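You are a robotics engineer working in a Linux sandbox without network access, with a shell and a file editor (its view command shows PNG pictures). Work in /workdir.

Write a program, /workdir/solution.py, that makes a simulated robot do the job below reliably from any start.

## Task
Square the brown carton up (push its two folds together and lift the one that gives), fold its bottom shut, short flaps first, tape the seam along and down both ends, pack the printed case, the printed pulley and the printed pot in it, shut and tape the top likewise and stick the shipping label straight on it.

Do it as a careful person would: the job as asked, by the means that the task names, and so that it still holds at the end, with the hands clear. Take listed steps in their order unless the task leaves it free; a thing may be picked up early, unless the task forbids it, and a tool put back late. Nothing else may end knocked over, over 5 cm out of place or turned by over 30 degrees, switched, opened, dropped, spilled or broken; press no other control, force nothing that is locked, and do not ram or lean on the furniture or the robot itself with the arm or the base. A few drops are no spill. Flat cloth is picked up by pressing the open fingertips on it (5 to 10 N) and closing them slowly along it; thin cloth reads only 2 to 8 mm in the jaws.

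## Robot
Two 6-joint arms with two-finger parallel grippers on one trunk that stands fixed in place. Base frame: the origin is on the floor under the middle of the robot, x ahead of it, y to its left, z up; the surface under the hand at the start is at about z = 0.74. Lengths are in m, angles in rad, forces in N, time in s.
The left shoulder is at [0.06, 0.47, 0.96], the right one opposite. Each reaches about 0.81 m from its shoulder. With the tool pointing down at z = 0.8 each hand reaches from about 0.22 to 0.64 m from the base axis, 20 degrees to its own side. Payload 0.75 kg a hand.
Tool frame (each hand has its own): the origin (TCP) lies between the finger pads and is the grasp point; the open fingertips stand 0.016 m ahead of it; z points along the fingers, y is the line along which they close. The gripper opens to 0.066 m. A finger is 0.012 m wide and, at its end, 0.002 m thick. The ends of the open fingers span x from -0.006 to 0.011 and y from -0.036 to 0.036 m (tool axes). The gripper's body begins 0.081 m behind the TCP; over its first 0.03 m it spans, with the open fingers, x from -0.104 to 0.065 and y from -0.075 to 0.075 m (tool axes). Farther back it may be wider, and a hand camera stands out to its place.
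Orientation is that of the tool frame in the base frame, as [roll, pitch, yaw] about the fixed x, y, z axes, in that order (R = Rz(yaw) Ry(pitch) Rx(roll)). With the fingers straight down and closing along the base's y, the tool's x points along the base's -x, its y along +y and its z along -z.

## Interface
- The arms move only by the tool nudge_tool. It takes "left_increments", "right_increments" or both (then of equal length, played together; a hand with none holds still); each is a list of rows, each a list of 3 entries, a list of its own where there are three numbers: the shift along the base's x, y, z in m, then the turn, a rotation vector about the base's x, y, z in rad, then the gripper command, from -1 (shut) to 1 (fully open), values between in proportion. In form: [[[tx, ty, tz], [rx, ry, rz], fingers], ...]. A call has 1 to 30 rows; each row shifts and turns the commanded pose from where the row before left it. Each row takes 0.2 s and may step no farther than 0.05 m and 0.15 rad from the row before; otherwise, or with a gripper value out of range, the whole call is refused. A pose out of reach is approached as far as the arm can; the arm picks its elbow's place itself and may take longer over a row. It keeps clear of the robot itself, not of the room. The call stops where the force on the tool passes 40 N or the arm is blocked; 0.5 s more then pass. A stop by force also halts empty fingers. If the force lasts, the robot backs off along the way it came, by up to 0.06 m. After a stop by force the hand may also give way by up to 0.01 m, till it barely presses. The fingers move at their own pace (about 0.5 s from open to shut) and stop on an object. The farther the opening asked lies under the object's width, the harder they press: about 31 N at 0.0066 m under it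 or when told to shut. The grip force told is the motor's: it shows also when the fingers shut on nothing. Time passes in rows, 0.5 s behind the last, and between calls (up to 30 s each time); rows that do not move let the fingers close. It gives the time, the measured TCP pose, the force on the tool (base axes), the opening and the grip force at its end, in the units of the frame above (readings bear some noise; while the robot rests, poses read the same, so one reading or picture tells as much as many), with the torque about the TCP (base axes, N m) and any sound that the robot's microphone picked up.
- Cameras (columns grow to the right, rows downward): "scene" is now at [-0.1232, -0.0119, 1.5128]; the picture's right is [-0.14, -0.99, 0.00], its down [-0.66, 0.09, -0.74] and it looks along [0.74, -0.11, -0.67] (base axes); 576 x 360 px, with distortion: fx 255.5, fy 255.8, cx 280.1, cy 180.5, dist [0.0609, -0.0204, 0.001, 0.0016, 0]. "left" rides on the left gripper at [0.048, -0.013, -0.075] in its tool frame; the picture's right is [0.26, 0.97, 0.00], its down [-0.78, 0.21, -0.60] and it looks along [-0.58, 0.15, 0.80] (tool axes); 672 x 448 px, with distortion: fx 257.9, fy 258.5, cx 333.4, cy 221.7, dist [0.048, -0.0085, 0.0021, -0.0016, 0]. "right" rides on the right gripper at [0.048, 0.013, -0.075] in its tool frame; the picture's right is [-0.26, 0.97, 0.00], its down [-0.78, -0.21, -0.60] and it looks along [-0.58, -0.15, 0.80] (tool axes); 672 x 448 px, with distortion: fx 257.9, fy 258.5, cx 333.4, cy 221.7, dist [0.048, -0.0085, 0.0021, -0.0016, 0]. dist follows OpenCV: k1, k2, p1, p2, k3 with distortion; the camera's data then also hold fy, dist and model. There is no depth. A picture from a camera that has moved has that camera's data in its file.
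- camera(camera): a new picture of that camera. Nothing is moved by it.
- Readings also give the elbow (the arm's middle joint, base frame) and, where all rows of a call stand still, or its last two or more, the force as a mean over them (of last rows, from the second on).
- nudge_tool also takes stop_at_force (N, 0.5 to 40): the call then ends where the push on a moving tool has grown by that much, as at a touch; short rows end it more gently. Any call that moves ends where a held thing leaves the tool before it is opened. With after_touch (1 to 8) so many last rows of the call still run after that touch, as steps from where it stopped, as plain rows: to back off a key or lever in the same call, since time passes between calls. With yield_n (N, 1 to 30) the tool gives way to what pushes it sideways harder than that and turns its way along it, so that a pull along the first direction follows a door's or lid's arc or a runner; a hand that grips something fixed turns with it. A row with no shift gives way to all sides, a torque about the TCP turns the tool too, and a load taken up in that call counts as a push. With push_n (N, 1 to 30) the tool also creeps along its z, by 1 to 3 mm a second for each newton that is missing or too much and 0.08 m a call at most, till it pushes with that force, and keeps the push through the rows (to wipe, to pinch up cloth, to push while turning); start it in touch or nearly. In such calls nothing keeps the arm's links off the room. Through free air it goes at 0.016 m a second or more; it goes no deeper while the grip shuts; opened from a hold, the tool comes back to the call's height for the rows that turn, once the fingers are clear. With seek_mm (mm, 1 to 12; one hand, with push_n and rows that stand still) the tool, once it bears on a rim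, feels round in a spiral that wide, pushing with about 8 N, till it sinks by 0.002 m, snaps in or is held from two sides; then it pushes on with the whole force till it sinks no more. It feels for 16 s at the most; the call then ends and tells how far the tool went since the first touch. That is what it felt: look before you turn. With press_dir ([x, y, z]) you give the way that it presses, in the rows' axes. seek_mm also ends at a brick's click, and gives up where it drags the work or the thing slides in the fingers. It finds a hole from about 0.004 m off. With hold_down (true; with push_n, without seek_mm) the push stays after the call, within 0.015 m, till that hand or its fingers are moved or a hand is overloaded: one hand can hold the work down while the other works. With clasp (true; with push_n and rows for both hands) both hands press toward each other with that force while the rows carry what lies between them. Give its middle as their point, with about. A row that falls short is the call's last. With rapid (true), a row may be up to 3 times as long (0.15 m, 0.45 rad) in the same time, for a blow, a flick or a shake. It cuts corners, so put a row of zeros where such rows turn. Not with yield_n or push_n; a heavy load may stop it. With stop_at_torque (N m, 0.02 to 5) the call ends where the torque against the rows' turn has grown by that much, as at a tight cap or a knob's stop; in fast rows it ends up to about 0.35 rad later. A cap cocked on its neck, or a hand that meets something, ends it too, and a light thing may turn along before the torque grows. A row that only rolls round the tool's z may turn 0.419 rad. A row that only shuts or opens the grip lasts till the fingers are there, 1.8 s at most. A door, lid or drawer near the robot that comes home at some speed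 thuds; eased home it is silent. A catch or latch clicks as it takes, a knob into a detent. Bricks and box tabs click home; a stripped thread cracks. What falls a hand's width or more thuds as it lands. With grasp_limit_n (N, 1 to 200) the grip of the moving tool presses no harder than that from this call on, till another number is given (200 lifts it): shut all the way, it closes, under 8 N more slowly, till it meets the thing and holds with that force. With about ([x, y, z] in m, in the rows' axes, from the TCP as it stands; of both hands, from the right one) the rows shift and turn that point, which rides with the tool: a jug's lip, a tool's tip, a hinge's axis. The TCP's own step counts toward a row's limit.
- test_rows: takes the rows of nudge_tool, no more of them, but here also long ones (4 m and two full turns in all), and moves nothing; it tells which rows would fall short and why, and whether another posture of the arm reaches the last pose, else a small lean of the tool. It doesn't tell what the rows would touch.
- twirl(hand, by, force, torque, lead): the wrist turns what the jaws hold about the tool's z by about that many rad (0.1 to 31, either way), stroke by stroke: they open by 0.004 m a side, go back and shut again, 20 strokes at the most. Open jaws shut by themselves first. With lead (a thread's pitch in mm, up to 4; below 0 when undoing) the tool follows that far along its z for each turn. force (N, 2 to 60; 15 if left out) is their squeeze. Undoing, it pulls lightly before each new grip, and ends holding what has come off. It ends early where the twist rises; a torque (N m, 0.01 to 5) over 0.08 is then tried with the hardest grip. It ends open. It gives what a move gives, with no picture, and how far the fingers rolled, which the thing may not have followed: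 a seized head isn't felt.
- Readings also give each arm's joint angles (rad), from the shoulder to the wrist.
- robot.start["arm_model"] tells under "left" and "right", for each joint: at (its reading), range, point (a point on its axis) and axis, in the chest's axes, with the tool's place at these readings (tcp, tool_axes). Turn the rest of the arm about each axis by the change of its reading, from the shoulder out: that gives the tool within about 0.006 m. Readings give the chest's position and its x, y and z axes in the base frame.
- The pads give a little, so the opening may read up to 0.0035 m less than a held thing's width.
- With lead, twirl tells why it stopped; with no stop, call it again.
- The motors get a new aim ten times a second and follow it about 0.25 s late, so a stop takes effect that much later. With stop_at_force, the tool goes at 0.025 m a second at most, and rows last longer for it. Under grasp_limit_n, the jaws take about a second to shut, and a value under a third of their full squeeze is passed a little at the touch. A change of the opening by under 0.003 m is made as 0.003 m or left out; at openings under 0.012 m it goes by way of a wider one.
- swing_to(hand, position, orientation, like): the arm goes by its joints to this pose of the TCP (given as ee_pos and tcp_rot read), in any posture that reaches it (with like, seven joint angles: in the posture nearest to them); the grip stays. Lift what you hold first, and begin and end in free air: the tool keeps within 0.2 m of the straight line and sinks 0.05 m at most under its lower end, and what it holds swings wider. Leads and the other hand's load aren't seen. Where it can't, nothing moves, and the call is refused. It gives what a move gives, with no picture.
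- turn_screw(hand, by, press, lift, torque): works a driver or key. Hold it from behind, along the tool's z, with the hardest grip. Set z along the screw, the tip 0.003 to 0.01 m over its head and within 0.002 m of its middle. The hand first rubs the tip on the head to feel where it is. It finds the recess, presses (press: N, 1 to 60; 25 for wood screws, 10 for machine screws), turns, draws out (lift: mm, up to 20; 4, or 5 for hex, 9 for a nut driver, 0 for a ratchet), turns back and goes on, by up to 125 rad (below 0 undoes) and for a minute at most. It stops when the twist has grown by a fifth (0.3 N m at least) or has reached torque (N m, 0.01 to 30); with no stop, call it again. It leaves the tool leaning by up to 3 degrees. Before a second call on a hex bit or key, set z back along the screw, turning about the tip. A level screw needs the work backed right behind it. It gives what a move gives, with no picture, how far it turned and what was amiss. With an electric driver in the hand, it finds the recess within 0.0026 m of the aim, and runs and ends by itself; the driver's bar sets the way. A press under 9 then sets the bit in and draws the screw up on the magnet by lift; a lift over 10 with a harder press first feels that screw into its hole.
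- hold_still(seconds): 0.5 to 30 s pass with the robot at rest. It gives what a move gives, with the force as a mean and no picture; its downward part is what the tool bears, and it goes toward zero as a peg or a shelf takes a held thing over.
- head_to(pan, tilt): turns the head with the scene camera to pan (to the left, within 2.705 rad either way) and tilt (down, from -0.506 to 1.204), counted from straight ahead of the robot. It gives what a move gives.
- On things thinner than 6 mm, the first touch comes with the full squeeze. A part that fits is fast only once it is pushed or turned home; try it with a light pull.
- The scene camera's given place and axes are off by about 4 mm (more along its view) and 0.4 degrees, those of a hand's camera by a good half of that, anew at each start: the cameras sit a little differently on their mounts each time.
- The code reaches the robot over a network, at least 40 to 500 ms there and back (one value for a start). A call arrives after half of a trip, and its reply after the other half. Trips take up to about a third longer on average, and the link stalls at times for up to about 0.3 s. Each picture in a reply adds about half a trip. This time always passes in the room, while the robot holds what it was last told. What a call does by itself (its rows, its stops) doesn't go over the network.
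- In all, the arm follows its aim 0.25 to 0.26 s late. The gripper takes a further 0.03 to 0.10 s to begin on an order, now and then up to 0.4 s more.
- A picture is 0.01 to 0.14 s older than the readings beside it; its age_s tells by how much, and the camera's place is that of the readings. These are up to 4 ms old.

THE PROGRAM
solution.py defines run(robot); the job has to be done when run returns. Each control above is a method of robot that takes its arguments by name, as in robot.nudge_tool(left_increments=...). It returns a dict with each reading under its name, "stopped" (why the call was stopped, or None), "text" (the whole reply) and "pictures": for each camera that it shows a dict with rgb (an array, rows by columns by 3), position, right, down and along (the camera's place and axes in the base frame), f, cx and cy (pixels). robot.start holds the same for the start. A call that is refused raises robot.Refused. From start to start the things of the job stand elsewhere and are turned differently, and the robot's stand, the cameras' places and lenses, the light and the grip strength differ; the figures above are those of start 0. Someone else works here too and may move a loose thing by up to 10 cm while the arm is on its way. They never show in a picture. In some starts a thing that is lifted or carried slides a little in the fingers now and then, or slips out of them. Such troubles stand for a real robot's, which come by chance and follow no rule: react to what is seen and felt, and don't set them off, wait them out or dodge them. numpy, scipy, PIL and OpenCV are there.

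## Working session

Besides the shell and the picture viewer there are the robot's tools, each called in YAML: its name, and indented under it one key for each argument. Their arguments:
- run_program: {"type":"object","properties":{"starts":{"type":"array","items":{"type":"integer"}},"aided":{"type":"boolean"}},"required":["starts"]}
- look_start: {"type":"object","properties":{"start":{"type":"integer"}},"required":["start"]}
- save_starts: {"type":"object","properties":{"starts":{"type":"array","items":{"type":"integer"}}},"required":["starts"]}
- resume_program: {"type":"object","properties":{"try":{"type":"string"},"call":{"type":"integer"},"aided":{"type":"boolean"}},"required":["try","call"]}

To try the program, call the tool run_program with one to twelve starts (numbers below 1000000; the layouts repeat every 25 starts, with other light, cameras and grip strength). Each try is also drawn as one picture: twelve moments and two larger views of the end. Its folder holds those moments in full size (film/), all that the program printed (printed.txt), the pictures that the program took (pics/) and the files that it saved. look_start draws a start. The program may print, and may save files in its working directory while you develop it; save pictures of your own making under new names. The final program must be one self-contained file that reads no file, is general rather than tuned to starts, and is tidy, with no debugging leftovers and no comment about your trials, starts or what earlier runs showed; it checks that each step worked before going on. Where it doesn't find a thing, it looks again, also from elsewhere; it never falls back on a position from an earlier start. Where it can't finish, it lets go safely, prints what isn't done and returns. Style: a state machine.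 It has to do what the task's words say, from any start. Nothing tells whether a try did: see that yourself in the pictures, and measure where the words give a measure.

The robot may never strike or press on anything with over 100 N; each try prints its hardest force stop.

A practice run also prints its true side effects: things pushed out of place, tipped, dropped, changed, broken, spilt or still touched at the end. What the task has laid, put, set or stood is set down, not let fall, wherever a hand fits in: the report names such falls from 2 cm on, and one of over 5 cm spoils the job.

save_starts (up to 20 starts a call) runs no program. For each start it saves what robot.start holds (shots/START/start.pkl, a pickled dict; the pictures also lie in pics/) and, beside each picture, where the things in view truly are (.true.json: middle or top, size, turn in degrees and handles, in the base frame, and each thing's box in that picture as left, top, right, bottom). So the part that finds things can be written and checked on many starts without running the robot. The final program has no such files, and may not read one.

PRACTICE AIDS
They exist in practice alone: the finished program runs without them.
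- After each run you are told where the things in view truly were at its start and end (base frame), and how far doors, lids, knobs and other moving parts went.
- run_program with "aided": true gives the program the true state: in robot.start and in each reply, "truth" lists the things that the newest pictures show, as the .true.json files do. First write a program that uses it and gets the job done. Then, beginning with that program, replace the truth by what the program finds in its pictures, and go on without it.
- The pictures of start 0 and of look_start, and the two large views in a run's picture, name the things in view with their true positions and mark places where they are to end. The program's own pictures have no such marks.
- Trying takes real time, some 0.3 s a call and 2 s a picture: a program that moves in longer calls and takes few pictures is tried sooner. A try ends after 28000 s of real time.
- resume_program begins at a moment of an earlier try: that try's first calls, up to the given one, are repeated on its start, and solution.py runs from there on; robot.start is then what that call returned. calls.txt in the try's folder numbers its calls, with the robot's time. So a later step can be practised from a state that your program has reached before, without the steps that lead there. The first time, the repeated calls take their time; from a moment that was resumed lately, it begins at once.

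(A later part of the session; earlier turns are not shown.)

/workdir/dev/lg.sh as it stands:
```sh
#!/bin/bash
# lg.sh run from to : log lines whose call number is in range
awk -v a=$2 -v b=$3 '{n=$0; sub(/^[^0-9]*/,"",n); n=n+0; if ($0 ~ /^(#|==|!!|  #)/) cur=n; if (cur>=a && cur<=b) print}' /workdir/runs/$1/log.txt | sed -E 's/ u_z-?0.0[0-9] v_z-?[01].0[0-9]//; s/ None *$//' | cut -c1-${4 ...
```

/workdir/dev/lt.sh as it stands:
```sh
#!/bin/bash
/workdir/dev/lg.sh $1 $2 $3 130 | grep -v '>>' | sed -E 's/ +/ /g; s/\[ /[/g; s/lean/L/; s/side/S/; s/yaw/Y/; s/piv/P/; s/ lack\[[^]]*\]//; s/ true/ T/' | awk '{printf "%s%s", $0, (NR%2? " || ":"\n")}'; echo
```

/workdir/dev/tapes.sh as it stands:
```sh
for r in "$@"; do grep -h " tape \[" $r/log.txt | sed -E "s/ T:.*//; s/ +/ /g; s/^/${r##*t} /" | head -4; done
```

run_program:
  starts: [17,19,20,21,23,24]
  aided: true

```text
start 17: the program ran to its end; ended at 198 s after 96 calls; force stops 1, the hardest at 40 N; side effects: none; picture: runs/122_start17/film.png
truly, at the start (base frame, m): brown carton middle [0.487, 0.028, 0.742], turned -90.0 degrees; printed case middle [0.452, 0.44, 0.763], turned -142.0 degrees; brown carton inside top [0.442, 0.028, 0.818], turned -90.0 degrees; printed pulley middle [0.503, 0.36, 0.764], turned -148.0 degrees; printed pot middle [0.554, 0.28, 0.769], turned -148.0 degrees; shipping label middle [0.658, -0.211, 0.815], turned -103.0 degrees; brown carton back bottom flap middle [0.398, -0.122, 0.751], turned to 0.0 degrees (shut 90.0, open 0.0); brown carton front bottom flap middle [0.398, 0.028, 0.742], turned to 0.0 degrees (shut 90.0, open 0.0); brown carton left bottom flap middle [0.402, 0.063, 0.748], turned to 0.0 degrees (shut 90.0, open 0.0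); brown carton back wall middle [0.487, -0.122, 0.751], turned to 178.0 degrees (shut 90.0, open 0.0); brown carton left wall middle [0.487, 0.063, 0.748], turned to 2.0 degrees (shut 90.0, open 0.0); brown carton back top flap middle [0.576, -0.122, 0.751], turned to 0.0 degrees (shut 90.0, open 0.0); brown carton front top flap middle [0.576, 0.028, 0.742], turned to 0.0 degrees (shut 90.0, open 0.0); brown carton left top flap middle [0.572, 0.063, 0.748], turned to 0.0 degrees (shut 90.0, open 0.0); parts board middle [0.503, 0.36, 0.744], turned -148.0 degrees; label feeder middle [0.683, -0.217, 0.777], turned -103.0 degrees
truly, at the end (base frame, m): brown carton middle [0.489, 0.026, 0.742], turned -98.0 degrees; printed case middle [0.452, 0.44, 0.763], turned -142.0 degrees; brown carton inside top [0.444, 0.032, 0.818], turned -98.0 degrees; printed pulley middle [0.503, 0.36, 0.764], turned -148.0 degrees; printed pot middle [0.554, 0.28, 0.769], turned -148.0 degrees; shipping label middle [0.658, -0.211, 0.815], turned -103.0 degrees
truly, parts that move: brown carton back bottom flap turns from 90 (shut) to 0 (open) degrees: 0 at the start, 0 to 0.1 on the way, 0.1 at the end; brown carton front bottom flap turns from 90 (shut) to 0 (open) degrees: 0 at the start, 0 to 0.9 on the way, 0.9 at the end; brown carton left bottom flap turns from 90 (shut) to 0 (open) degrees: 0 at the start, 0 to 0 on the way, 0 at the end; brown carton back wall turns from 90 (shut) to 0 (open) degrees: 178 at the start, 114.6 to 178 on the way, 159.1 at the end; brown carton left wall turns from 90 (shut) to 0 (open) degrees: 2 at the start, 2 to 65.4 on the way, 65.4 at the end; brown carton back top flap turns from 90 (shut) to 0 (open) degrees: 0 at the start, -0.7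 to 0 on the way, -0.7 at the end; brown carton front top flap turns from 90 (shut) to 0 (open) degrees: 0 at the start, 0 to 0.6 on the way, 0.6 at the end; brown carton left top flap turns from 90 (shut) to 0 (open) degrees: 0 at the start, 0 to 0 on the way, 0 at the end
!! FAILED 58 open_up an arm was stopped: stopped in row 3 (left hand): the force on the tool passed its limit at 40 N (the readings are from after the stop); th
!! FAILED 69 open_up the right arm cannot reach there
!! FAILED 78 open_up the right arm cannot reach there
!! FAILED 87 open_up the right arm cannot reach there
!! FAILED 96 open_up the right arm cannot reach there
GIVE UP recover
END None

start 19: the program ran to its end; ended at 990 s after 539 calls; force stops 0; side effects: none; picture: runs/122_start19/film.png
truly, at the start (base frame, m): brown carton middle [0.418, 0.105, 0.742], turned -94.0 degrees; printed case middle [0.49, 0.423, 0.763], turned -115.0 degrees; brown carton inside top [0.374, 0.108, 0.818], turned -94.0 degrees; printed pulley middle [0.571, 0.374, 0.764], turned -121.0 degrees; printed pot middle [0.652, 0.325, 0.769], turned -121.0 degrees; shipping label middle [0.667, -0.184, 0.815], turned -108.0 degrees; brown carton back bottom flap middle [0.32, -0.039, 0.751], turned to 0.0 degrees (shut 90.0, open 0.0); brown carton front bottom flap middle [0.329, 0.111, 0.742], turned to 0.0 degrees (shut 90.0, open 0.0); brown carton back wall middle [0.409, -0.044, 0.751], turned to 178.0 degrees (shut 90.0, open 0.0); brown carton left bottom flap middle [0.335, 0.145, 0.748], turned to 0.0 degrees (shut 90.0, open 0.0); brown carton left wall middle [0.42, 0.14, 0.748], turned to 2.0 degrees (shut 90.0, open 0.0); brown carton back top flap middle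 [0.498, -0.05, 0.751], turned to 0.0 degrees (shut 90.0, open 0.0); brown carton front top flap middle [0.507, 0.1, 0.742], turned to 0.0 degrees (shut 90.0, open 0.0); brown carton left top flap middle [0.505, 0.135, 0.748], turned to 0.0 degrees (shut 90.0, open 0.0); parts board middle [0.571, 0.374, 0.744], turned -121.0 degrees; red tape gun middle [0.441, -0.27, 0.769], turned 3.0 degrees
truly, at the end (base frame, m): brown carton middle [0.377, -0.044, 0.792], turned 153.0 degrees; shipping label middle [0.667, -0.184, 0.815], turned -108.0 degrees
truly, parts that move: brown carton back bottom flap turns from 90 (shut) to 0 (open) degrees: 0 at the start, -7.3 to 90.5 on the way, 90.1 at the end; brown carton front bottom flap turns from 90 (shut) to 0 (open) degrees: 0 at the start, -2.3 to 90.8 on the way, 90 at the end; brown carton back wall turns from 90 (shut) to 0 (open) degrees: 178 at the start, 45 to 178 on the way, 92.4 at the end; brown carton left bottom flap turns from 90 (shut) to 0 (open) degrees: 0 at the start, 0 to 172 on the way, 89.8 at the end; brown carton left wall turns from 90 (shut) to 0 (open) degrees: 2 at the start, 2 to 135 on the way, 87.6 at the end; brown carton back top flap turns from 90 (shut) to 0 (open) degrees: 0 at the start, 0 to 90.5 on the way, 90.5 at the end; brown carton front top flap turns from 90 (shut) to 0 (open) degrees: 0 at the start, -1.5 to 90.5 on the way, 90.3 at the end; brown carton left top flap turns from 90 (shut) to 0 (open) degrees: 0 at the start, 0 to 172 on the way, 95.3 at the end
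!! FAILED 499 take_label the right arm cannot reach there
!! FAILED 509 take_label the right arm cannot reach there
!! FAILED 519 take_label the right arm cannot reach there
!! FAILED 529 take_label the right arm cannot reach there
!! FAILED 539 take_label the right arm cannot reach there
GIVE UP recover
END None

start 20: the program ran to its end; ended at 893 s after 528 calls; force stops 0; side effects: none; picture: runs/122_start20/film.png
truly, at the start (base frame, m): brown carton middle [0.434, -0.011, 0.742], turned -108.0 degrees; printed case middle [0.376, 0.247, 0.763], turned -36.0 degrees; brown carton inside top [0.392, 0.003, 0.818], turned -108.0 degrees; printed pulley middle [0.439, 0.317, 0.764], turned -42.0 degrees; printed pot middle [0.502, 0.388, 0.769], turned -42.0 degrees; shipping label middle [0.613, -0.273, 0.815], turned -68.0 degrees; red tape gun middle [0.444, -0.451, 0.769], turned 0.0 degrees; parts board middle [0.439, 0.317, 0.744], turned -42.0 degrees; brown carton left bottom flap middle [0.364, 0.049, 0.748], turned to 0.0 degrees (shut 90.0, open 0.0); brown carton front bottom flap middle [0.35, 0.016, 0.742], turned to 0.0 degrees (shut 90.0, open 0.0); brown carton left wall middle [0.445, 0.022, 0.748], turned to 2.0 degrees (shut 90.0, open 0.0); brown carton left top flap middle [0.526, -0.004, 0.748], turned to 0.0 degrees (shut 90.0, open 0.0); brown carton front top flap middle [0.519, -0.038, 0.742], turned to 0.0 degrees (shut 90.0, open 0.0); brown carton back bottom flap middle [0.304, -0.126, 0.751], turned to 0.0 degrees (shut 90.0, open 0.0)
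truly, at the end (base frame, m): brown carton middle [0.392, -0.146, 0.792], turned 149.0 degrees; shipping label middle [0.402, -0.086, 0.845], turned -119.0 degrees; red tape gun middle [0.444, -0.442, 0.769], turned 11.0 degrees
truly, parts that move: brown carton left bottom flap turns from 90 (shut) to 0 (open) degrees: 0 at the start, 0 to 172 on the way, 89.8 at the end; brown carton front bottom flap turns from 90 (shut) to 0 (open) degrees: 0 at the start, -4.9 to 90.6 on the way, 90.1 at the end; brown carton left wall turns from 90 (shut) to 0 (open) degrees: 2 at the start, 2 to 135 on the way, 87.5 at the end; brown carton left top flap turns from 90 (shut) to 0 (open) degrees: 0 at the start, 0 to 172 on the way, 93 at the end; brown carton front top flap turns from 90 (shut) to 0 (open) degrees: 0 at the start, -1.5 to 90.4 on the way, 90.3 at the end; brown carton back bottom flap turns from 90 (shut) to 0 (open) degrees: 0 at the start, -6.9 to 90.4 on the way, 90.1 at the end; brown carton back top flap turns from 90 (shut) to 0 (open) degrees: 0 at the start, 0 to 90.5 on the way, 90.3 at the end; brown carton back wall turns from 90 (shut) to 0 (open) degrees: 178 at the start, 45 to 178 on the way, 92.5 at the end
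END None

start 21: the program ran to its end; ended at 1018 s after 560 calls; force stops 3, the hardest at 40 N; side effects: none; picture: runs/122_start21/film.png
truly, at the start (base frame, m): brown carton middle [0.435, -0.027, 0.742], turned -93.0 degrees; printed case middle [0.563, 0.261, 0.763], turned 80.0 degrees; brown carton inside top [0.39, -0.024, 0.818], turned -93.0 degrees; printed pulley middle [0.472, 0.287, 0.764], turned 74.0 degrees; printed pot middle [0.381, 0.314, 0.769], turned 74.0 degrees; shipping label middle [0.612, -0.233, 0.815], turned -101.0 degrees; brown carton back bottom flap middle [0.337, -0.171, 0.751], turned to 0.0 degrees (shut 90.0, open 0.0); brown carton front bottom flap middle [0.346, -0.021, 0.742], turned to 0.0 degrees (shut 90.0, open 0.0); brown carton back wall middle [0.426, -0.176, 0.751], turned to 178.0 degrees (shut 90.0, open 0.0); brown carton left bottom flap middle [0.352, 0.014, 0.748], turned to 0.0 degrees (shut 90.0, open 0.0); brown carton left wall middle [0.437, 0.009, 0.748], turned to 2.0 degrees (shut 90.0, open 0.0); brown carton back top flap middle [0.515, -0.182, 0.751], turned to 0.0 degrees (shut 90.0, open 0.0); brown carton front top flap middle [0.524, -0.032, 0.742], turned to 0.0 degrees (shut 90.0, open 0.0); brown carton left top flap middle [0.522, 0.003, 0.748], turned to 0.0 degrees (shut 90.0, open 0.0); parts board middle [0.472, 0.287, 0.744], turned 74.0 degrees; label feeder middle [0.638, -0.238, 0.777], turned -101.0 degrees
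truly, at the end (base frame, m): brown carton middle [0.385, -0.035, 0.792], turned 154.0 degrees; shipping label middle [0.388, 0.019, 0.845], turned -115.0 degrees; red tape gun middle [0.433, -0.464, 0.769], turned -11.0 degrees
truly, parts that move: brown carton back bottom flap turns from 90 (shut) to 0 (open) degrees: 0 at the start, -8.5 to 90.4 on the way, 90.1 at the end; brown carton front bottom flap turns from 90 (shut) to 0 (open) degrees: 0 at the start, -7.8 to 90.5 on the way, 90 at the end; brown carton back wall turns from 90 (shut) to 0 (open) degrees: 178 at the start, 45 to 178 on the way, 92.6 at the end; brown carton left bottom flap turns from 90 (shut) to 0 (open) degrees: 0 at the start, 0 to 172 on the way, 89.8 at the end; brown carton left wall turns from 90 (shut) to 0 (open) degrees: 2 at the start, 2 to 135 on the way, 87.4 at the end; brown carton back top flap turns from 90 (shut) to 0 (open) degrees: 0 at the start, -0.8 to 90.5 on the way, 90.3 at the end; brown carton front top flap turns from 90 (shut) to 0 (open) degrees: 0 at the start, -1.7 to 90.5 on the way, 90.4 at the end; brown carton left top flap turns from 90 (shut) to 0 (open) degrees: 0 at the start, 0 to 172 on the way, 94.8 at the end
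!! FAILED 59 open_up an arm was stopped: stopped in row 3 (left hand): the force on the tool passed its limit at 40 N (the readings are from after the stop); th
END None

start 23: the program ran to its end; ended at 1170 s after 712 calls; force stops 2, the hardest at 40 N; side effects: none; picture: runs/122_start23/film.png
truly, at the start (base frame, m): printed case middle [0.592, 0.214, 0.763], turned -10.0 degrees; brown carton inside top [0.384, -0.003, 0.818], turned -84.0 degrees; printed pulley middle [0.618, 0.305, 0.764], turned -16.0 degrees; printed pot middle [0.644, 0.396, 0.769], turned -16.0 degrees; shipping label middle [0.615, -0.245, 0.815], turned -76.0 degrees; brown carton front bottom flap middle [0.34, -0.007, 0.742], turned to 0.0 degrees (shut 90.0, open 0.0); brown carton back bottom flap middle [0.354, -0.157, 0.751], turned to 0.0 degrees (shut 90.0, open 0.0); brown carton left bottom flap middle [0.34, 0.028, 0.748], turned to 0.0 degrees (shut 90.0, open 0.0); brown carton back wall middle [0.443, -0.148, 0.751], turned to 178.0 degrees (shut 90.0, open 0.0); brown carton left wall middle [0.424, 0.036, 0.748], turned to 2.0 degrees (shut 90.0, open 0.0); brown carton front top flap middle [0.516, 0.01, 0.742], turned to 0.0 degrees (shut 90.0, open 0.0); brown carton back top flap middle [0.531, -0.139, 0.751], turned to 0.0 degrees (shut 90.0, open 0.0); brown carton left top flap middle [0.509, 0.045, 0.748], turned to 0.0 degrees (shut 90.0, open 0.0); label feeder middle [0.64, -0.238, 0.777], turned -76.0 degrees; red tape gun middle [0.436, -0.416, 0.769], turned 3.0 degrees
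truly, at the end (base frame, m): brown carton middle [0.367, -0.14, 0.792], turned 140.0 degrees; shipping label middle [0.381, -0.095, 0.845], turned -131.0 degrees; red tape gun middle [0.45, -0.494, 0.789], turned 88.0 degrees
truly, parts that move: brown carton front bottom flap turns from 90 (shut) to 0 (open) degrees: 0 at the start, -3.7 to 90.6 on the way, 90.1 at the end; brown carton back bottom flap turns from 90 (shut) to 0 (open) degrees: 0 at the start, -7.6 to 90.6 on the way, 90.1 at the end; brown carton left bottom flap turns from 90 (shut) to 0 (open) degrees: 0 at the start, 0 to 172 on the way, 89.8 at the end; brown carton back wall turns from 90 (shut) to 0 (open) degrees: 178 at the start, 45 to 178 on the way, 92.3 at the end; brown carton left wall turns from 90 (shut) to 0 (open) degrees: 2 at the start, 2 to 135 on the way, 87.7 at the end; brown carton front top flap turns from 90 (shut) to 0 (open) degrees: 0 at the start, -1.6 to 90.5 on the way, 90.4 at the end; brown carton back top flap turns from 90 (shut) to 0 (open) degrees: 0 at the start, -0.3 to 90.5 on the way, 90.3 at the end; brown carton left top flap turns from 90 (shut) to 0 (open) degrees: 0 at the start, 0 to 172 on the way, 94.1 at the end
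!! FAILED 502 tape_second_half the roller does not go over the edge
!! FAILED 640 put_gun an arm was stopped: stopped in row 13 (right hand): the force on the tool passed its limit at 40 N (the readings are from after the stop);
END None

start 24: the program ran to its end; ended at 1003 s after 562 calls; force stops 3, the hardest at 40 N; side effects: none; picture: runs/122_start24/film.png
truly, at the start (base frame, m): printed case middle [0.569, 0.336, 0.763], turned 153.0 degrees; brown carton inside top [0.457, -0.09, 0.818], turned -107.0 degrees; printed pulley middle [0.518, 0.256, 0.764], turned 147.0 degrees; printed pot middle [0.467, 0.176, 0.769], turned 147.0 degrees; shipping label middle [0.655, -0.334, 0.815], turned -85.0 degrees; brown carton back bottom flap middle [0.371, -0.22, 0.751], turned to 0.0 degrees (shut 90.0, open 0.0); brown carton left bottom flap middle [0.428, -0.044, 0.748], turned to 0.0 degrees (shut 90.0, open 0.0); brown carton front bottom flap middle [0.414, -0.077, 0.742], turned to 0.0 degrees (shut 90.0, open 0.0); brown carton back wall middle [0.456, -0.246, 0.751], turned to 178.0 degrees (shut 90.0, open 0.0); parts board middle [0.518, 0.256, 0.744], turned 147.0 degrees; brown carton left wall middle [0.509, -0.069, 0.748], turned to 2.0 degrees (shut 90.0, open 0.0); brown carton back top flap middle [0.541, -0.272, 0.751], turned to 0.0 degrees (shut 90.0, open 0.0); brown carton front top flap middle [0.584, -0.128, 0.742], turned to 0.0 degrees (shut 90.0, open 0.0); brown carton left top flap middle [0.591, -0.093, 0.748], turned to 0.0 degrees (shut 90.0, open 0.0)
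truly, at the end (base frame, m): brown carton middle [0.364, -0.116, 0.792], turned 152.0 degrees; shipping label middle [0.381, -0.07, 0.845], turned -121.0 degrees; brown carton front top flap middle [0.382, -0.082, 0.843], turned to 90.6 degrees (shut 90.0, open 0.0); brown carton back top flap middle [0.417, -0.013, 0.843], turned to 90.7 degrees (shut 90.0, open 0.0); brown carton right top flap middle [0.334, -0.013, 0.834], turned to 97.1 degrees (shut 90.0, open 0.0); brown carton back wall middle [0.435, 0.021, 0.792], turned to 90.7 degrees (shut 90.0, open 0.0); brown carton left wall middle [0.498, -0.1, 0.792], turned to 89.3 degrees (shut 90.0, open 0.0); brown carton right wall middle [0.301, 0.005, 0.792], turned to 89.3 degrees (shut 90.0, open 0.0); parts board middle [0.518, 0.256, 0.744], turned 147.0 degrees; label feeder middle [0.681, -0.331, 0.777], turned -85.0 degrees
truly, parts that move: brown carton back bottom flap turns from 90 (shut) to 0 (open) degrees: 0 at the start, -6.5 to 91 on the way, 90.1 at the end; brown carton left bottom flap turns from 90 (shut) to 0 (open) degrees: 0 at the start, 0 to 172 on the way, 89.9 at the end; brown carton front bottom flap turns from 90 (shut) to 0 (open) degrees: 0 at the start, -2.5 to 91.3 on the way, 90.2 at the end; brown carton back wall turns from 90 (shut) to 0 (open) degrees: 178 at the start, 45 to 178 on the way, 90.7 at the end; brown carton left wall turns from 90 (shut) to 0 (open) degrees: 2 at the start, 2 to 135 on the way, 89.3 at the end; brown carton back top flap turns from 90 (shut) to 0 (open) degrees: 0 at the start, -1 to 90.9 on the way, 90.7 at the end; brown carton front top flap turns from 90 (shut) to 0 (open) degrees: 0 at the start, -1.6 to 91 on the way, 90.6 at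 the end; brown carton left top flap turns from 90 (shut) to 0 (open) degrees: 0 at the start, 0 to 172 on the way, 96.8 at the end
!! FAILED 532 lay_label the carton has been moved
!! FAILED 534 lay_label the carton is not to be seen as it should be
!! FAILED 554 lay_label an arm was stopped: stopped in row 4 (right hand): the force on the tool passed its limit at 40 N (the readings are from after the stop)
!! FAILED 558 recover an arm was stopped: stopped in row 2 (left hand): the force on the tool passed its limit at 40 N (the readings are from after the stop); t
!! FAILED 562 recover an arm was stopped: stopped in row 3 (left hand): the force on the tool passed its limit at 40 N (the readings are from after the stop); t
GIVE UP recover
END None
```

```bash
cd /workdir; cat /tmp/plans.txt; dev/tapes.sh runs/122_start*; dev/lg.sh 122_start17 38 62 150; dev/lg.sh 122_start21 48 62 150
```

```text
 0 d 41,-9,-95:0.4    | 38,-5,-30:1.0    1.0 g0.3 | 37,8,-30:1.0     1.0   | t 43,-9,-25:1.0    g0.3 | d 42,-8,-40:1.0    1.0 10s
 1   45,-9,-88:1.0    | 39,-6,-30:0.5    1.0 g0.3 | 40,5,-30:1.0     0.8   | t 44,-9,-30:1.0    g0.3 |   44,-9,-30:0.9    1.0 7s
 2   47,-5,-107:0.4   | 40,-7,-30:0.6    0.0 g0.3 | 40,5,-30:1.0     0.6   | t 44,-9,-30:1.0    g0.3 |   44,-9,-30:0.9    1.0 10s
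 3   45,-7,-108:0.7   | 36,-7,-25:1.0    0.3 g0.8 | 36,7,-30:1.0     1.0 t | t 43,-9,-25:1.0    g0.8 | d 42,-8,-40:1.0    1.0 5s
 4   41,-14,-106:0.6  | 38,-9,-30:0.7    0.4 g0.3 | 35,3,-30:1.0     0.7 t | t 43,-9,-25:1.0    g0.3 | d 42,-8,-40:1.0    1.0 8s
 5 d 38,0,-95:-0.1    | 35,-6,-25:0.9    1.0 g1.0 | 36,8,-30:1.0     1.0   | t 36,2,-25:0.4     g1.0 | d 41,3,-30:1.0     1.0 7s
 6 d 42,-5,-101:0.2   | 38,-5,-30:1.0    0.8 g1.0 | 37,8,-30:1.0     1.0   | t 42,-8,-25:0.9    g1.1 | d 42,-8,-40:1.0    1.0 11s
 7 d 38,-20,-97:0.2   | 38,-5,-30:1.0    1.0 g1.0 | 37,8,-30:1.0     1.0   | t 43,-9,-25:1.0    g1.3 | d 42,-8,-40:1.0    1.0 13s
 8 d 43,-11,-89:0.6   | 37,-8,-30:0.9    1.0 g1.2 | 36,3,-30:1.0     0.9 t | t 43,-9,-25:1.0    g1.2 | d 43,-7,-40:1.0    1.0 14s
 9   40,-18,-89:0.8   | 38,-5,-30:1.0    0.9 g0.3 | 37,7,-30:1.0     1.0   | t 44,-9,-30:1.0    g0.3 |   44,-9,-30:0.9    1.0 5s
10 d 45,-11,-98:0.1   | 39,-6,-30:0.7    0.8 g0.3 | 40,6,-30:1.0     0.8 t | t 44,-9,-30:1.0    g0.3 | d 50,-1,-30:1.0    1.0 47s
11 d 36,-8,-107:0.9   | 38,-5,-30:1.0    0.9 g0.8 | 37,5,-30:1.0     1.0   | t 44,-9,-30:1.0    g0.8 |   44,-9,-30:0.9    1.0 13s
12 d 40,-12,-101:0.2  | 38,-5,-30:1.0    1.0 g0.4 | 37,6,-30:1.0     1.0   | t 44,-9,-30:1.0    g0.4 |   44,-9,-30:0.9    1.0 27s
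13 d 41,-7,-91:0.5    | 37,-6,-30:1.0    1.0 g0.3 | 36,6,-30:1.0     1.0 t | t 44,-7,-30:0.9    g0.3 |   44,-7,-30:0.9    1.0 15s
14   48,-6,-101:0.4   | 39,-6,-30:0.8    0.3 g0.3 | 39,5,-30:1.0     0.8 t | t 44,-9,-30:1.0    g0.3 |   44,-9,-30:0.9    1.0 8s
15 d 47,-10,-89:-0.1  | 41,-6,-30:0.1    1.0 g0.2 FAIL 25s
16   35,-15,-107:0.7  | 37,-7,-30:1.0    0.8 g1.7 | 35,5,-30:1.0     1.0 t | t 43,-9,-25:1.0    g1.3 | d 42,-8,-40:1.0    1.0 5s
17 d 43,-6,-95:1.0    | 39,-6,-30:0.8    1.0 g0.4 | 39,5,-30:1.0     0.8   | t 44,-8,-30:1.0    g0.4 | d 48,-2,-30:1.0    1.0 10s
18 d 41,-4,-98:1.0    | 38,-5,-30:1.0    1.0 g1.0 | 36,7,-30:1.0     1.0   | t 41,-7,-25:0.8    g1.1 | d 46,0,-30:1.0     1.0 6s
19 d 38,0,-94:0.8     | 38,-5,-30:1.0    1.0 g1.0 | 36,7,-30:1.0     1.0   | t 44,-7,-30:0.9    g1.3 | d 40,3,-30:1.0     1.0 9s
20   41,-8,-108:1.0   | 38,-5,-30:1.0    0.4 g0.3 | 37,6,-30:1.0     1.0   | t 43,-9,-25:1.0    g0.3 | d 42,-7,-40:1.0    1.0 6s
21 d 41,-10,-95:0.8   | 38,-5,-30:1.0    1.0 g0.5 | 37,7,-30:1.0     1.0   | t 42,-6,-25:0.8    g0.5 | d 45,-4,-40:1.0    1.0 15s
22 d 44,-10,-101:0.2  | 38,-5,-30:1.0    0.6 g0.3 | 38,7,-30:1.0     1.0 t | t 43,-9,-25:1.0    g0.3 | d 42,-8,-40:1.0    1.0 17s
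23 d 41,-7,-101:1.0   | 38,-5,-30:1.0    0.9 g0.3 | 36,7,-30:1.0     1.0   | t 41,-10,-25:0.9   g0.3 | d 41,-9,-40:1.0    1.0 5s
24 d 41,-20,-95:0.5   | 39,-6,-30:0.7    1.0 g0.9 | 39,4,-30:0.9     0.8 t | t 44,-9,-30:1.0    g1.7 |   44,-9,-30:0.9    1.0 17s
19 #233 tape [12 11 11 13 12 15] 0.168 22 [17 15 14 14 14 14] 
19 #489 tape [13 17 12 10 11 12] 0.16 22 [14 12 13 13 11 12] 
20 #227 tape [ 9 9 10 11 11 12] 0.166 21 [17 15 14 13 13 13] 
20 #489 tape [17 9 10 10 10 10] 0.168 21 [13 12 10 10 9 10] 
21 #260 tape [13 13 14 14 14 15] 0.158 15 [15 14 12 12 13 13] 
21 #515 tape [12 14 10 7 6 4] 0.146 16 [ 9 7 6 9 10 10] 
23 #242 tape [11 11 11 11 11 10] 0.167 20 [15 13 13 12 13 12] 
23 #525 tape [11 9 9 9 8 9] 0.159 22 [-13 -14 -13 -11 -5 2] 
23 #664 tape [10 8 8 7] 0.143 22 [14 14 14 13] 
24 #242 tape [14 14 14 13 13 12] 0.168 21 [16 15 13 12 13 13] 
24 #509 tape [16 11 10 8 9 7] 0.158 19 [17 16 14 14 13 13] 
#39 see C[451 -69]y-88s2 0.523 
== #39 t=88 place_flat
#39 goal C[451 -69]y-88s2 0.1 1 
== #39 t=88 open_up
#44 check [-1  0  0] 0.23 0.491  T:[440 -66 745] y-90 s2
#48 touch l:lag[ 1 -1  5] F[-12  11  15] r:lag[3 3 3] F[-10  -5  12]  T:[440 -66 745] y-90 s2
#49 0.03 r:lag[ 0  0 -2] F[-3 -1 -6]  T:[440 -66 746] y-89 s2
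#50 0.022 r:lag[ 0  0 -1] F[-6 -2  0]  T:[440 -66 746] y-89 s2
#51 0.014 r:lag[ 1 -1 -1] F[-8 -3  3]  T:[440 -66 746] y-89 s2
#52 0.008 r:lag[ 0 -1 -1] F[-7 -4  4]  T:[440 -64 746] y-88 s2
#53 in l:lag[ 2 -1  4] F[-9 10 13] r:lag[ 1 -5  0] F[-9 -8  4]  T:[439 -60 746] y-88 s2
#54 press l:lag[ 2 -2  4] F[-4 15 18] r:lag[ 3 -5 -1] F[-10 -23   4]  T:[440 -59 746] y-88 s2
#55 given 0.0142 l:lag[ 2 -1  4] F[-5 14 19] r:lag[3 2 7] F[ -1 -15   1]  T:[440 -48 785] y-88 s34
#57 45 l:lag[ 3  3 -1] F[-11  21   2] r:lag[2 2 7] F[ -2 -11   2]  T:[442 -76 798] y-88 s46
!! FAILED 58 open_up an arm was stopped: stopped in row 3 (left hand): the force on the tool passed its limit at 40 N (the readings are from after the
== #58 t=119 recover
  #62>> heard: thud
#49 touch l:lag[ 1 -3  6] F[-11  11  15] r:lag[ 1 -2  4] F[-13  -9  22]  T:[412 -99 747] y-93 s2
#50 0.03 r:lag[-2  0 -1] F[-2  0 -6]  T:[412 -99 747] y-93 s2
#51 0.022 r:lag[1 0 1] F[-8 -3  3]  T:[412 -99 747] y-93 s2
#52 0.014 r:lag[-1  0 -2] F[-8 -4  4]  T:[412 -98 747] y-93 s2
#53 0.008 r:lag[ 0  0 -1] F[-6 -3  3]  T:[412 -92 747] y-92 s2
#54 in l:lag[ 2 -3  6] F[-11  12  17] r:lag[ 2 -5 -2] F[-8 -9  4]  T:[412 -88 747] y-92 s2
#55 press l:lag[ 3 -2  6] F[-3 14 19] r:lag[ 3 -5 -2] F[ -9 -23   4]  T:[413 -87 747] y-92 s2
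#56 given 0.0136 l:lag[ 3 -3  6] F[-4 14 18] r:lag[3 0 5] F[ -3 -17   0]  T:[414 -77 784] y-92 s32
#58 45 l:lag[ 5  3 -1] F[-10  24   2] r:lag[2 3 6] F[ -3 -12   1]  T:[ 415 -103  797] y-92 s45
!! FAILED 59 open_up an arm was stopped: stopped in row 3 (left hand): the force on the tool passed its limit at 40 N (the readings are from after the
== #59 t=119 recover
```

```bash
cd /workdir && for f in runs/1[012]*/log.txt; do r=$(echo $f | sed -E 's/runs.//; s/.log.txt//; s/_start/s/'); grep -E "^#[0-9]+ (45|65|85) l:|FAILED.*open_up an arm" $f | head -3 | sed -E 's/ +/ /g; s/\[ /[/g; s/^#[0-9]+ //; s/ r:lag.* s/ s/; s/l:lag//; s/!! FAILED.*in row/STOP/; s/the force.*//' | tr '\n' '|' | sed "s/^/$r /"; echo; done | grep '|' | cut -c1-150; cat runs/122_start17/calls.txt | sed -n 57,59p | cut -c1-400
```

```text
104s0 45 [-1 -2 -1] F[-8 22 2] s46 u_z-0.00 v_z-0.00|65 [1 2 -1] F[2 13 7] s64 u_z-0.01 v_z-0.00|85 [2 3 -1] F[2 10 5] s84 u_z-0.03 v_z-0.00|
104s1 45 [-6 -17 9] F[-6 7 3] s2 u_z-0.00 v_z-0.01|65 [-3 -10 8] F[2 -2 3] s2 u_z-0.00 v_z-0.01|85 [-3 -8 8] F[2 -1 4] s2 u_z-0.00 v_z-0.01|
104s2 45 [3 2 2] F[-9 22 2] s45 u_z-0.02 v_z-0.00|65 [4 3 2] F[6 9 3] s65 u_z-0.03 v_z-0.00|85 [3 2 1] F[-5 12 2] s86 u_z-0.03 v_z-0.00|
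104s3 45 [5 6 1] F[-7 22 3] s45 u_z-0.01 v_z-0.00|65 [6 5 0] F[3 13 1] s66 u_z-0.02 v_z-0.00|85 [1 1 0] F[-3 10 3] s89 u_z-0.04 v_z-0.00|
104s4 STOP 1 (right hand): |45 [6 2 1] F[-11 26 2] s47 u_z-0.02 v_z0.00|65 [7 2 1] F[8 7 2] s67 u_z-0.02 v_z0.00|
104s5 45 [3 5 -1] F[-6 20 6] s45 u_z-0.01 v_z-0.00|65 [2 5 0] F[2 13 5] s64 u_z-0.02 v_z0.00|85 [2 4 0] F[-1 12 6] s85 u_z-0.03 v_z0.00|
105s0 45 [-1 1 0] F[-8 22 2] s44 u_z-0.01 v_z-0.00|65 [1 1 -1] F[2 9 3] s64 u_z-0.02 v_z-0.00|85 [4 5 -1] F[1 10 4] s82 u_z-0.03 v_z0.00|
105s1 45 [3 2 0] F[-10 22 2] s47 u_z-0.00 v_z-0.00|65 [1 0 0] F[1 6 6] s67 u_z-0.02 v_z-0.00|85 [1 2 -1] F[2 6 2] s87 u_z-0.03 v_z-0.00|
105s2 45 [4 4 -1] F[-10 22 3] s43 u_z-0.01 v_z-0.00|65 [4 6 -1] F[-6 20 7] s63 u_z-0.02 v_z-0.00|85 [4 4 0] F[-6 14 5] s84 u_z-0.03 v_z-0.00|
105s3 45 [6 8 -1] F[-10 27 3] s44 u_z-0.01 v_z-0.00|65 [8 10 -1] F[-2 16 5] s64 u_z-0.02 v_z-0.00|85 [4 4 -1] F[2 9 2] s87 u_z-0.03 v_z0.00|
105s4 45 [6 5 0] F[-10 28 4] s45 u_z-0.00 v_z0.00|65 [9 9 -1] F[8 9 3] s63 u_z-0.01 v_z0.00|85 [6 5 -2] F[4 7 2] s85 u_z-0.03 v_z-0.00|
105s5 45 [4 5 1] F[-5 22 2] s44 u_z-0.02 v_z-0.00|65 [4 4 1] F[2 12 2] s65 u_z-0.02 v_z-0.00|85 [0 2 0] F[-3 11 3] s87 u_z-0.03 v_z-0.00|
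107s0 45 [1 -2 0] F[-8 22 1] s45 u_z-0.01 v_z-0.00|65 [1 1 -1] F[0 10 3] s64 u_z-0.02 v_z-0.00|85 [3 2 1] F[1 9 3] s84 u_z-0.03 v_z0.00|
107s1 45 [2 0 0] F[-10 24 3] s48 u_z-0.01 v_z-0.00|65 [1 -1 2] F[3 8 3] s69 u_z-0.03 v_z-0.00|85 [1 -1 2] F[1 4 2] s89 u_z-0.04 v_z0.00|
107s2 45 [6 6 2] F[-10 24 1] s43 u_z-0.02 v_z-0.00|65 [8 8 2] F[-8 23 3] s62 u_z-0.03 v_z-0.00|85 [8 10 -1] F[-6 18 4] s82 u_z-0.03 v_z-0.00|
107s3 45 [5 7 -1] F[-9 25 2] s46 u_z-0.00 v_z-0.00|65 [6 6 -1] F[8 8 2] s66 u_z-0.02 v_z0.00|85 [2 1 0] F[4 6 2] s88 u_z-0.03 v_z0.00|
107s4 45 [3 5 -1] F[-10 27 1] s45 u_z-0.00 v_z-0.00|65 [6 6 -1] F[8 10 3] s64 u_z-0.01 v_z-0.00|85 [4 3 0] F[7 7 2] s87 u_z-0.04 v_z0.00|
107s5 45 [4 6 0] F[-6 23 4] s44 u_z-0.01 v_z0.00|65 [4 7 -1] F[0 15 7] s65 u_z-0.02 v_z-0.00|85 [2 3 1] F[1 13 6] s86 u_z-0.03 v_z-0.00|
108s1 45 [4 3 1] F[-10 23 3] s47 u_z-0.01 v_z-0.00|65 [1 2 -1] F[2 8 5] s68 u_z-0.02 v_z-0.00|85 [0 2 -1] F[2 6 2] s88 u_z-0.03 v_z-0.00|
108s2 45 [1 1 0] F[-9 22 2] s45 u_z-0.01 v_z-0.00|65 [3 0 0] F[5 9 3] s64 u_z-0.02 v_z0.00|85 [5 3 -1] F[-9 17 5] s83 u_z-0.03 v_z0.00|
108s4 45 [2 3 -1] F[-10 26 2] s45 u_z-0.00 v_z-0.00|65 [5 6 -2] F[9 8 2] s64 u_z-0.01 v_z-0.00|85 [4 4 -1] F[8 5 2] s86 u_z-0.03 v_z0.00|
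108s5 45 [3 5 0] F[-5 22 2] s45 u_z-0.01 v_z0.00|65 [3 5 0] F[5 10 0] s66 u_z-0.02 v_z0.00|85 [0 2 0] F[-2 10 4] s87 u_z-0.03 v_z-0.00|
108s6 45 [1 -2 -1] F[-9 19 1] s44 u_z-0.00 v_z0.00|65 [2 0 -1] F[4 7 3] s63 u_z-0.02 v_z0.00|85 [2 2 -1] F[1 8 3] s82 u_z-0.03 v_z0.00|
108s7 45 [2 0 2] F[-11 25 2] s45 u_z-0.01 v_z0.00|65 [3 3 0] F[4 10 3] s63 u_z-0.02 v_z0.00|85 [3 1 0] F[3 8 2] s85 u_z-0.03 v_z0.00|
109s1 45 [2 1 2] F[-12 22 2] s48 u_z-0.01 v_z-0.00|65 [1 1 2] F[3 7 3] s68 u_z-0.03 v_z0.00|85 [0 -1 3] F[2 6 3] s90 u_z-0.05 v_z0.00|
109s2 45 [2 3 -1] F[-10 22 1] s44 u_z-0.01 v_z0.01|65 [2 1 -1] F[-6 17 3] s64 u_z-0.02 v_z0.00|85 [4 1 0] F[0 11 2] s84 u_z-0.03 v_z0.00|
109s5 45 [1 4 -1] F[-8 25 8] s44 u_z-0.00 v_z0.00|65 [1 4 0] F[0 14 8] s65 u_z-0.02 v_z-0.00|85 [0 1 1] F[2 7 3] s86 u_z-0.03 v_z-0.00|
109s6 45 [0 -2 1] F[-8 17 2] s45 u_z-0.01 v_z-0.00|65 [1 -1 0] F[2 6 3] s63 u_z-0.02 v_z0.00|85 [0 1 -1] F[2 6 2] s83 u_z-0.03 v_z0.00|
109s8 45 [3 -2 9] F[-12 23 10] s28 u_z0.07 v_z-0.00|65 [8 2 14] F[-2 16 16] s56 u_z-0.00 v_z-0.00|85 [10 9 2] F[5 10 6] s82 u_z-0.00 v_z0.00|
109s9 45 [3 3 -1] F[-11 31 6] s44 u_z0.00 v_z0.00|65 [4 2 -1] F[3 6 2] s64 u_z-0.02 v_z-0.00|85 [7 6 -1] F[4 8 3] s83 u_z-0.03 v_z0.00|
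112s10 45 [1 3 -2] F[-10 23 1] s47 u_z-0.01 v_z-0.00|65 [2 4 -2] F[4 9 5] s65 u_z-0.02 v_z-0.00|85 [2 3 0] F[4 7 2] s87 u_z-0.03 v_z-0.00|
112s11 45 [3 2 0] F[-5 22 3] s45 u_z-0.00 v_z-0.00|65 [4 3 0] F[5 10 2] s64 u_z-0.02 v_z-0.00|85 [5 3 1] F[4 10 5] s85 u_z-0.03 v_z0.00|
112s12 45 [4 7 0] F[-12 26 4] s44 u_z0.00 v_z0.00|65 [2 3 -1] F[9 6 3] s66 u_z-0.02 v_z0.00|85 [0 3 0] F[-2 10 3] s86 u_z-0.03 v_z0.00|
112s13 45 [6 6 0] F[-8 24 3] s47 u_z-0.00 v_z-0.00|STOP 3 (left hand): |45 [4 7 -1] F[-10 26 6] s46 u_z-0.01 v_z-0.00|
112s14 45 [6 10 -1] F[-12 26 4] s43 u_z-0.01 v_z-0.00|65 [8 6 1] F[-10 23 8] s66 u_z-0.02 v_z-0.00|85 [6 4 1] F[-12 17 5] s88 u_z-0.03 v_z-0.00|
112s16 STOP 1 (right hand): |45 [5 5 -1] F[-7 27 1] s43 u_z0.00 v_z0.00|65 [6 7 0] F[6 12 5] s62 u_z-0.01 v_z0.00|
117s17 45 [1 2 -1] F[-10 21 1] s46 u_z-0.01 v_z-0.00|65 [1 2 -1] F[2 8 3] s66 u_z-0.02 v_z-0.00|85 [2 2 0] F[0 7 2] s86 u_z-0.03 v_z-0.00|
117s18 45 [-9 -18 6] F[-11 9 3] s2 u_z-0.01 v_z-0.01|65 [-6 -12 7] F[-1 2 7] s2 u_z0.00 v_z0.01|85 [-5 -9 7] F[1 1 5] s2 u_z0.00 v_z0.01|
117s19 45 [4 2 0] F[-7 23 2] s44 u_z-0.01 v_z-0.00|65 [4 2 -1] F[3 11 2] s65 u_z-0.02 v_z-0.00|85 [1 -1 1] F[1 8 3] s88 u_z-0.03 v_z-0.00|
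117s20 45 [5 5 4] F[-10 25 2] s46 u_z-0.03 v_z-0.00|65 [5 2 4] F[6 8 2] s68 u_z-0.04 v_z-0.00|85 [3 -1 7] F[4 6 2] s90 u_z-0.06 v_z-0.00|
117s21 45 [4 3 -1] F[-10 25 1] s45 u_z-0.00 v_z-0.00|65 [3 3 -1] F[5 8 2] s64 u_z-0.02 v_z-0.00|85 [4 4 -1] F[4 7 3] s85 u_z-0.03 v_z0.00|
117s22 45 [4 4 -1] F[-12 26 5] s44 u_z-0.00 v_z0.00|65 [4 4 -2] F[5 8 2] s64 u_z-0.01 v_z0.00|85 [4 3 -1] F[2 12 5] s85 u_z-0.03 v_z-0.00|
122s17 45 [3 3 -1] F[-11 21 2] s46 u_z-0.01 v_z-0.00|STOP 3 (left hand): |
122s19 45 [2 2 -1] F[-7 21 2] s44 u_z-0.01 v_z0.00|65 [3 3 0] F[4 13 7] s64 u_z-0.02 v_z0.00|85 [2 1 0] F[3 9 4] s85 u_z-0.03 v_z0.00|
122s20 45 [3 6 -1] F[-10 25 1] s44 u_z-0.01 v_z-0.00|65 [4 6 -1] F[7 8 2] s64 u_z-0.02 v_z0.00|85 [1 2 0] F[5 5 1] s87 u_z-0.04 v_z-0.00|
122s21 45 [5 3 -1] F[-10 24 2] s45 u_z-0.00 v_z-0.00|STOP 3 (left hand): |45 [1 1 -1] F[-8 21 2] s46 u_z-0.00 v_z-0.00|
122s23 45 [3 3 -1] F[-9 23 3] s45 u_z-0.00 v_z-0.00|65 [5 4 0] F[3 12 7] s65 u_z-0.02 v_z0.00|85 [2 1 -1] F[3 7 3] s86 u_z-0.03 v_z0.00|
122s24 45 [4 5 -1] F[-15 29 2] s46 u_z-0.00 v_z-0.00|65 [4 3 -1] F[13 -2 -6] s68 u_z-0.01 v_z0.00|85 [3 0 3] F[5 5 3] s91 u_z-0.05 v_z0.00|
57 118.0 s nudge_tool
58 119.4 s nudge_tool
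59 121.0 s nudge_tool
```

```bash
cd /workdir && dev/lg.sh 122_start17 62 72 150; dev/lg.sh 122_start19 489 500 150; dev/lg.sh 122_start24 509 562 170
```

```text
  #62>> heard: thud
== #67 t=137 take_stock
#68 feeder [ 677 -204  815] 1.05
#69 see C[487 -44]y-96s22 0.48 
#69 see C[489 -44]y-96s20 0.488 
== #69 t=137 open_up
!! FAILED 69 open_up the right arm cannot reach there
== #69 t=137 recover
#489 feeder [ 668 -183  815] 1.4
#489 tape [13 17 12 10 11 12] 0.16 22 [14 12 13 13 11 12] 
== #489 t=902 place_shut
#489 goal C[400  30]y-29s90 ((15, 1), 18) 
#493 check [ 2 -1  0] 3.76 0.35  T:[416 -68 793] y151 s88 T95/96/90/90
#493 far [-2 -1  0] 4.37 0.351  T:[416 -68 793] y151 s88 T95/96/90/90
#498 see C[401  27]y-27s90 0.441 
== #498 t=925 take_label
!! FAILED 499 take_label the right arm cannot reach there
== #499 t=925 recover
#509 feeder [ 656 -330  815] 1.4
#509 tape [16 11 10  8  9  7] 0.158 19 [17 16 14 14 13 13] 
== #509 t=903 place_shut
#509 goal C[412 -63]y-30s90 ((25, -1), 18) 
== #509 t=903 take_label
#512 label [ 655 -337  815] 6 0.782 1.36 T[ 655 -334  815]y-85t0
#517 again [3 0 0] 1.34
== #520 t=934 lay_label
#521 see C[412 -64]y-30s90 0.429  T:[417 -64 792] y151 s89 T?/100/91/91
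#527 hangs [ -6   5 101] 2 0.483 T[386 -81 947]y-120t14 -30.2
#532 check [ 8 -2  0] 1.99 0.337  T:[417 -64 792] y151 s89 T?/100/91/91
#532 far [-44  29   0] -4.44 0.386  T:[417 -64 792] y151 s89 T?/100/91/91
!! FAILED 532 lay_label the carton has been moved
== #532 t=962 recover
== #533 t=965 lay_label
#534 see C[405 -63]y-26s90 0.327  T:[417 -64 792] y151 s89 T?/100/91/91
#534 see C[472  16]y-53s90 0.335  T:[417 -64 792] y151 s89 T?/100/91/91
!! FAILED 534 lay_label the carton is not to be seen as it should be
== #534 t=965 recover
== #535 t=967 lay_label
#536 see C[405 -68]y-33s90 0.331  T:[417 -64 792] y151 s89 T?/100/91/91
#536 see C[415 -64]y-30s90 0.375  T:[417 -64 792] y151 s89 T?/100/91/91
#542 hangs [ -9   7 102] 2 0.484 T[390 -81 945]y-120t15 -30.2
#544 hangs [ 7 -1 98] 0 0.409 T[398 -87 948]y-122t15 -30.2
#548 check [0 8 0] -2.41 0.336  T:[417 -64 792] y151 s89 T?/100/91/91
#548 far [2 1 0] -0.919 0.333  T:[417 -64 792] y151 s89 T?/100/91/91
!! FAILED 554 lay_label an arm was stopped: stopped in row 4 (right hand): the force on the tool passed its limit at 40 N (the readings are from after the stop) (hand on 
== #554 t=992 recover
!! FAILED 558 recover an arm was stopped: stopped in row 2 (left hand): the force on the tool passed its limit at 40 N (the readings are from after the stop); the command
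== #558 t=998 recover
!! FAILED 562 recover an arm was stopped: stopped in row 3 (left hand): the force on the tool passed its limit at 40 N (the readings are from after the stop); the command
== #562 t=1003 recover
GIVE UP recover
END
```

```bash
cd /workdir && dev/lt.sh 122_start23 486 503; dev/lt.sh 122_start23 612 660
```

```text
#486 [23 12] at[23 1 9] st-1 T[18 2 10] L9 S3 Y3 P51 M0.18 w21.6 || #487 [33 12] at[33 1 9] st-1 T[29 2 10] L10 S3 Y3 P51 M0.28 w21.6
#488 [43 12] at[46 -1 9] st-1 T[46 1 10] L13 S3 Y4 P52 M0.22 w21.6 || #489 [53 12] at[57 2 13] st-1 T[74 3 11] L21 S2 Y2 P52 rip M-0.01 w21.6
#490 [63 12] at[64 2 22] st-1 T[95 4 10] L30 S1 Y2 P52 rip M-0.34 w21.6 || #491 [73 12] at[75 3 28] st-1 T[108 3 11] L37 S1 Y2 P51 M-0.63 w21.6
#492 [83 12] at[98 -5 19] st-1 T[133 -5 -1] L34 S1 Y-1 P51 M0.27 w21.6 || #493 [90 12] at[90 4 24] st-1 T[110 5 13] L39 S1 Y1 P51 M0.51 w21.6
#494 [97 12] at[96 1 24] st-1 T[115 2 13] L40 S1 Y1 P52 M0.53 w21.6 || #495 [104 12] at[105 0 24] st-1 T[123 0 13] L40 S1 Y1 P51 M0.54 w21.6
#496 [111 12] at[111 0 25] st-1 T[130 0 14] L40 S1 Y1 P51 M0.48 w21.6 || #497 [118 12] at[118 0 25] st-1 T[137 0 14] L40 S1 Y1 P51 M0.53 w21.6
#498 [125 12] at[124 -1 24] st-1 T[144 1 13] L40 S1 Y1 P52 M0.53 w21.6 || #499 [132 12] at[132 -1 25] st-1 T[152 1 14] L40 S1 Y1 P52 M0.45 w21.6
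#500 [139 12] at[140 0 24] st-1 T[158 1 13] L40 S1 Y1 P52 M0.41 w21.6 || #501 [146 12] at[147 0 24] st-1 T[167 0 13] L39 S1 Y1 P51 M0.33 w21.6
#502 [153 12] at[153 1 25] st-1 T[172 1 13] L40 S1 Y2 P52 M0.37 w21.6 || !! FAILED 502 tape_second_half the roller does not go over the edge
== #502 t=806 recover || == #503 t=807 put_gun

#612 [78 12] at[78 0 11] st2 T[90 -1 11] L47 S2 Y-1 P48 rip M-0.97 w23.0 || #613 [90 12] at[91 1 10] st2 T[99 -1 11] L48 S2 Y-1 P47 M-0.74 w23.0
#614 [97 12] at[97 0 9] st2 T[106 -2 11] L48 S2 Y-1 P48 M-0.91 w23.0 || #615 [104 12] at[123 -5 -9] st2 T[151 -6 -22] L37 S1 Y-4 P48 M0.31 w21.6
#616 [146 -14] at[148 6 -13] st0 T[151 11 -5] L59 S-1 Y-0 P48 M0.59 w21.6 || #617 [146 -14] at[144 2 -15] st0 T[146 5 -6] L60 S0 Y-0 P47 M0.60 w21.6
#618 [143 -14] at[143 0 -17] st0 T[145 4 -8] L60 S0 Y-0 P47 M0.46 w21.6 || #619 [140 -14] at[138 1 -15] st0 T[142 6 -7] L59 S0 Y0 P48 M0.29 w21.6
#620 [136 -14] at[136 0 -14] st0 T[139 5 -6] L59 S-0 Y0 P48 M0.30 w21.6 || #621 [134 -14] at[133 -1 -14] st0 T[137 5 -6] L59 S-0 Y0 P48 M0.30 w21.6
#622 [130 -14] at[131 0 -15] st0 T[133 6 -5] L60 S-0 Y0 P48 M0.29 w21.6 || #623 [128 -14] at[128 0 -14] st0 T[130 6 -4] L60 S-0 Y0 P48 M0.29 w21.6
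#624 [125 -14] at[126 1 -13] st0 T[129 4 -6] L60 S0 Y-0 P47 M0.27 w21.6 || #625 [122 -14] at[121 0 -14] st0 T[126 5 -7] L59 S-0 Y-0 P48 M0.31 w21.6
#626 [119 -14] at[122 1 -14] st0 T[125 5 -7] L59 S0 Y0 P48 M0.44 w21.6 || #627 [116 -14] at[121 2 -15] st0 T[126 5 -9] L58 S0 Y1 P48 M0.62 w21.6
#628 [113 -14] at[119 1 -15] st0 T[124 5 -9] L57 S-1 Y0 P48 rip M0.80 w21.8 || #629 [115 -23] at[118 2 -20] st0 T[123 6 -15] L57 S-1 Y1 P47 M0.82 w21.8
#630 [115 -32] at[116 2 -31] st0 T[125 6 -29] L55 S-1 Y1 P48 rip M0.89 w22.1 || #631 [115 -41] at[115 0 -40] st0 T[125 2 -40] L55 S-1 Y0 P47 M0.90 w22.1
#632 [115 -49] at[115 0 -49] st0 T[125 2 -49] L55 S-1 Y0 P47 rip M0.90 w22.1 || #633 [144 -49] at[133 -3 -43] st0 T[142 0 -43] L57 S0 Y0 P47 M0.47 w22.1
#635 off goal[144 0 52] read[142 6 52] T[162 10 49] L28 S0 Y1 P48 C[-10 -4]y-1 snap M0.17 w22.1 || == #635 t=1003 put_gun
!! FAILED 640 put_gun an arm was stopped: stopped in row 13 (right hand): the force on the tool passed its limit at 40 N (the read || == #640 t=1020 recover
== #641 t=1022 put_gun || == #657 t=1055 check_tape
```

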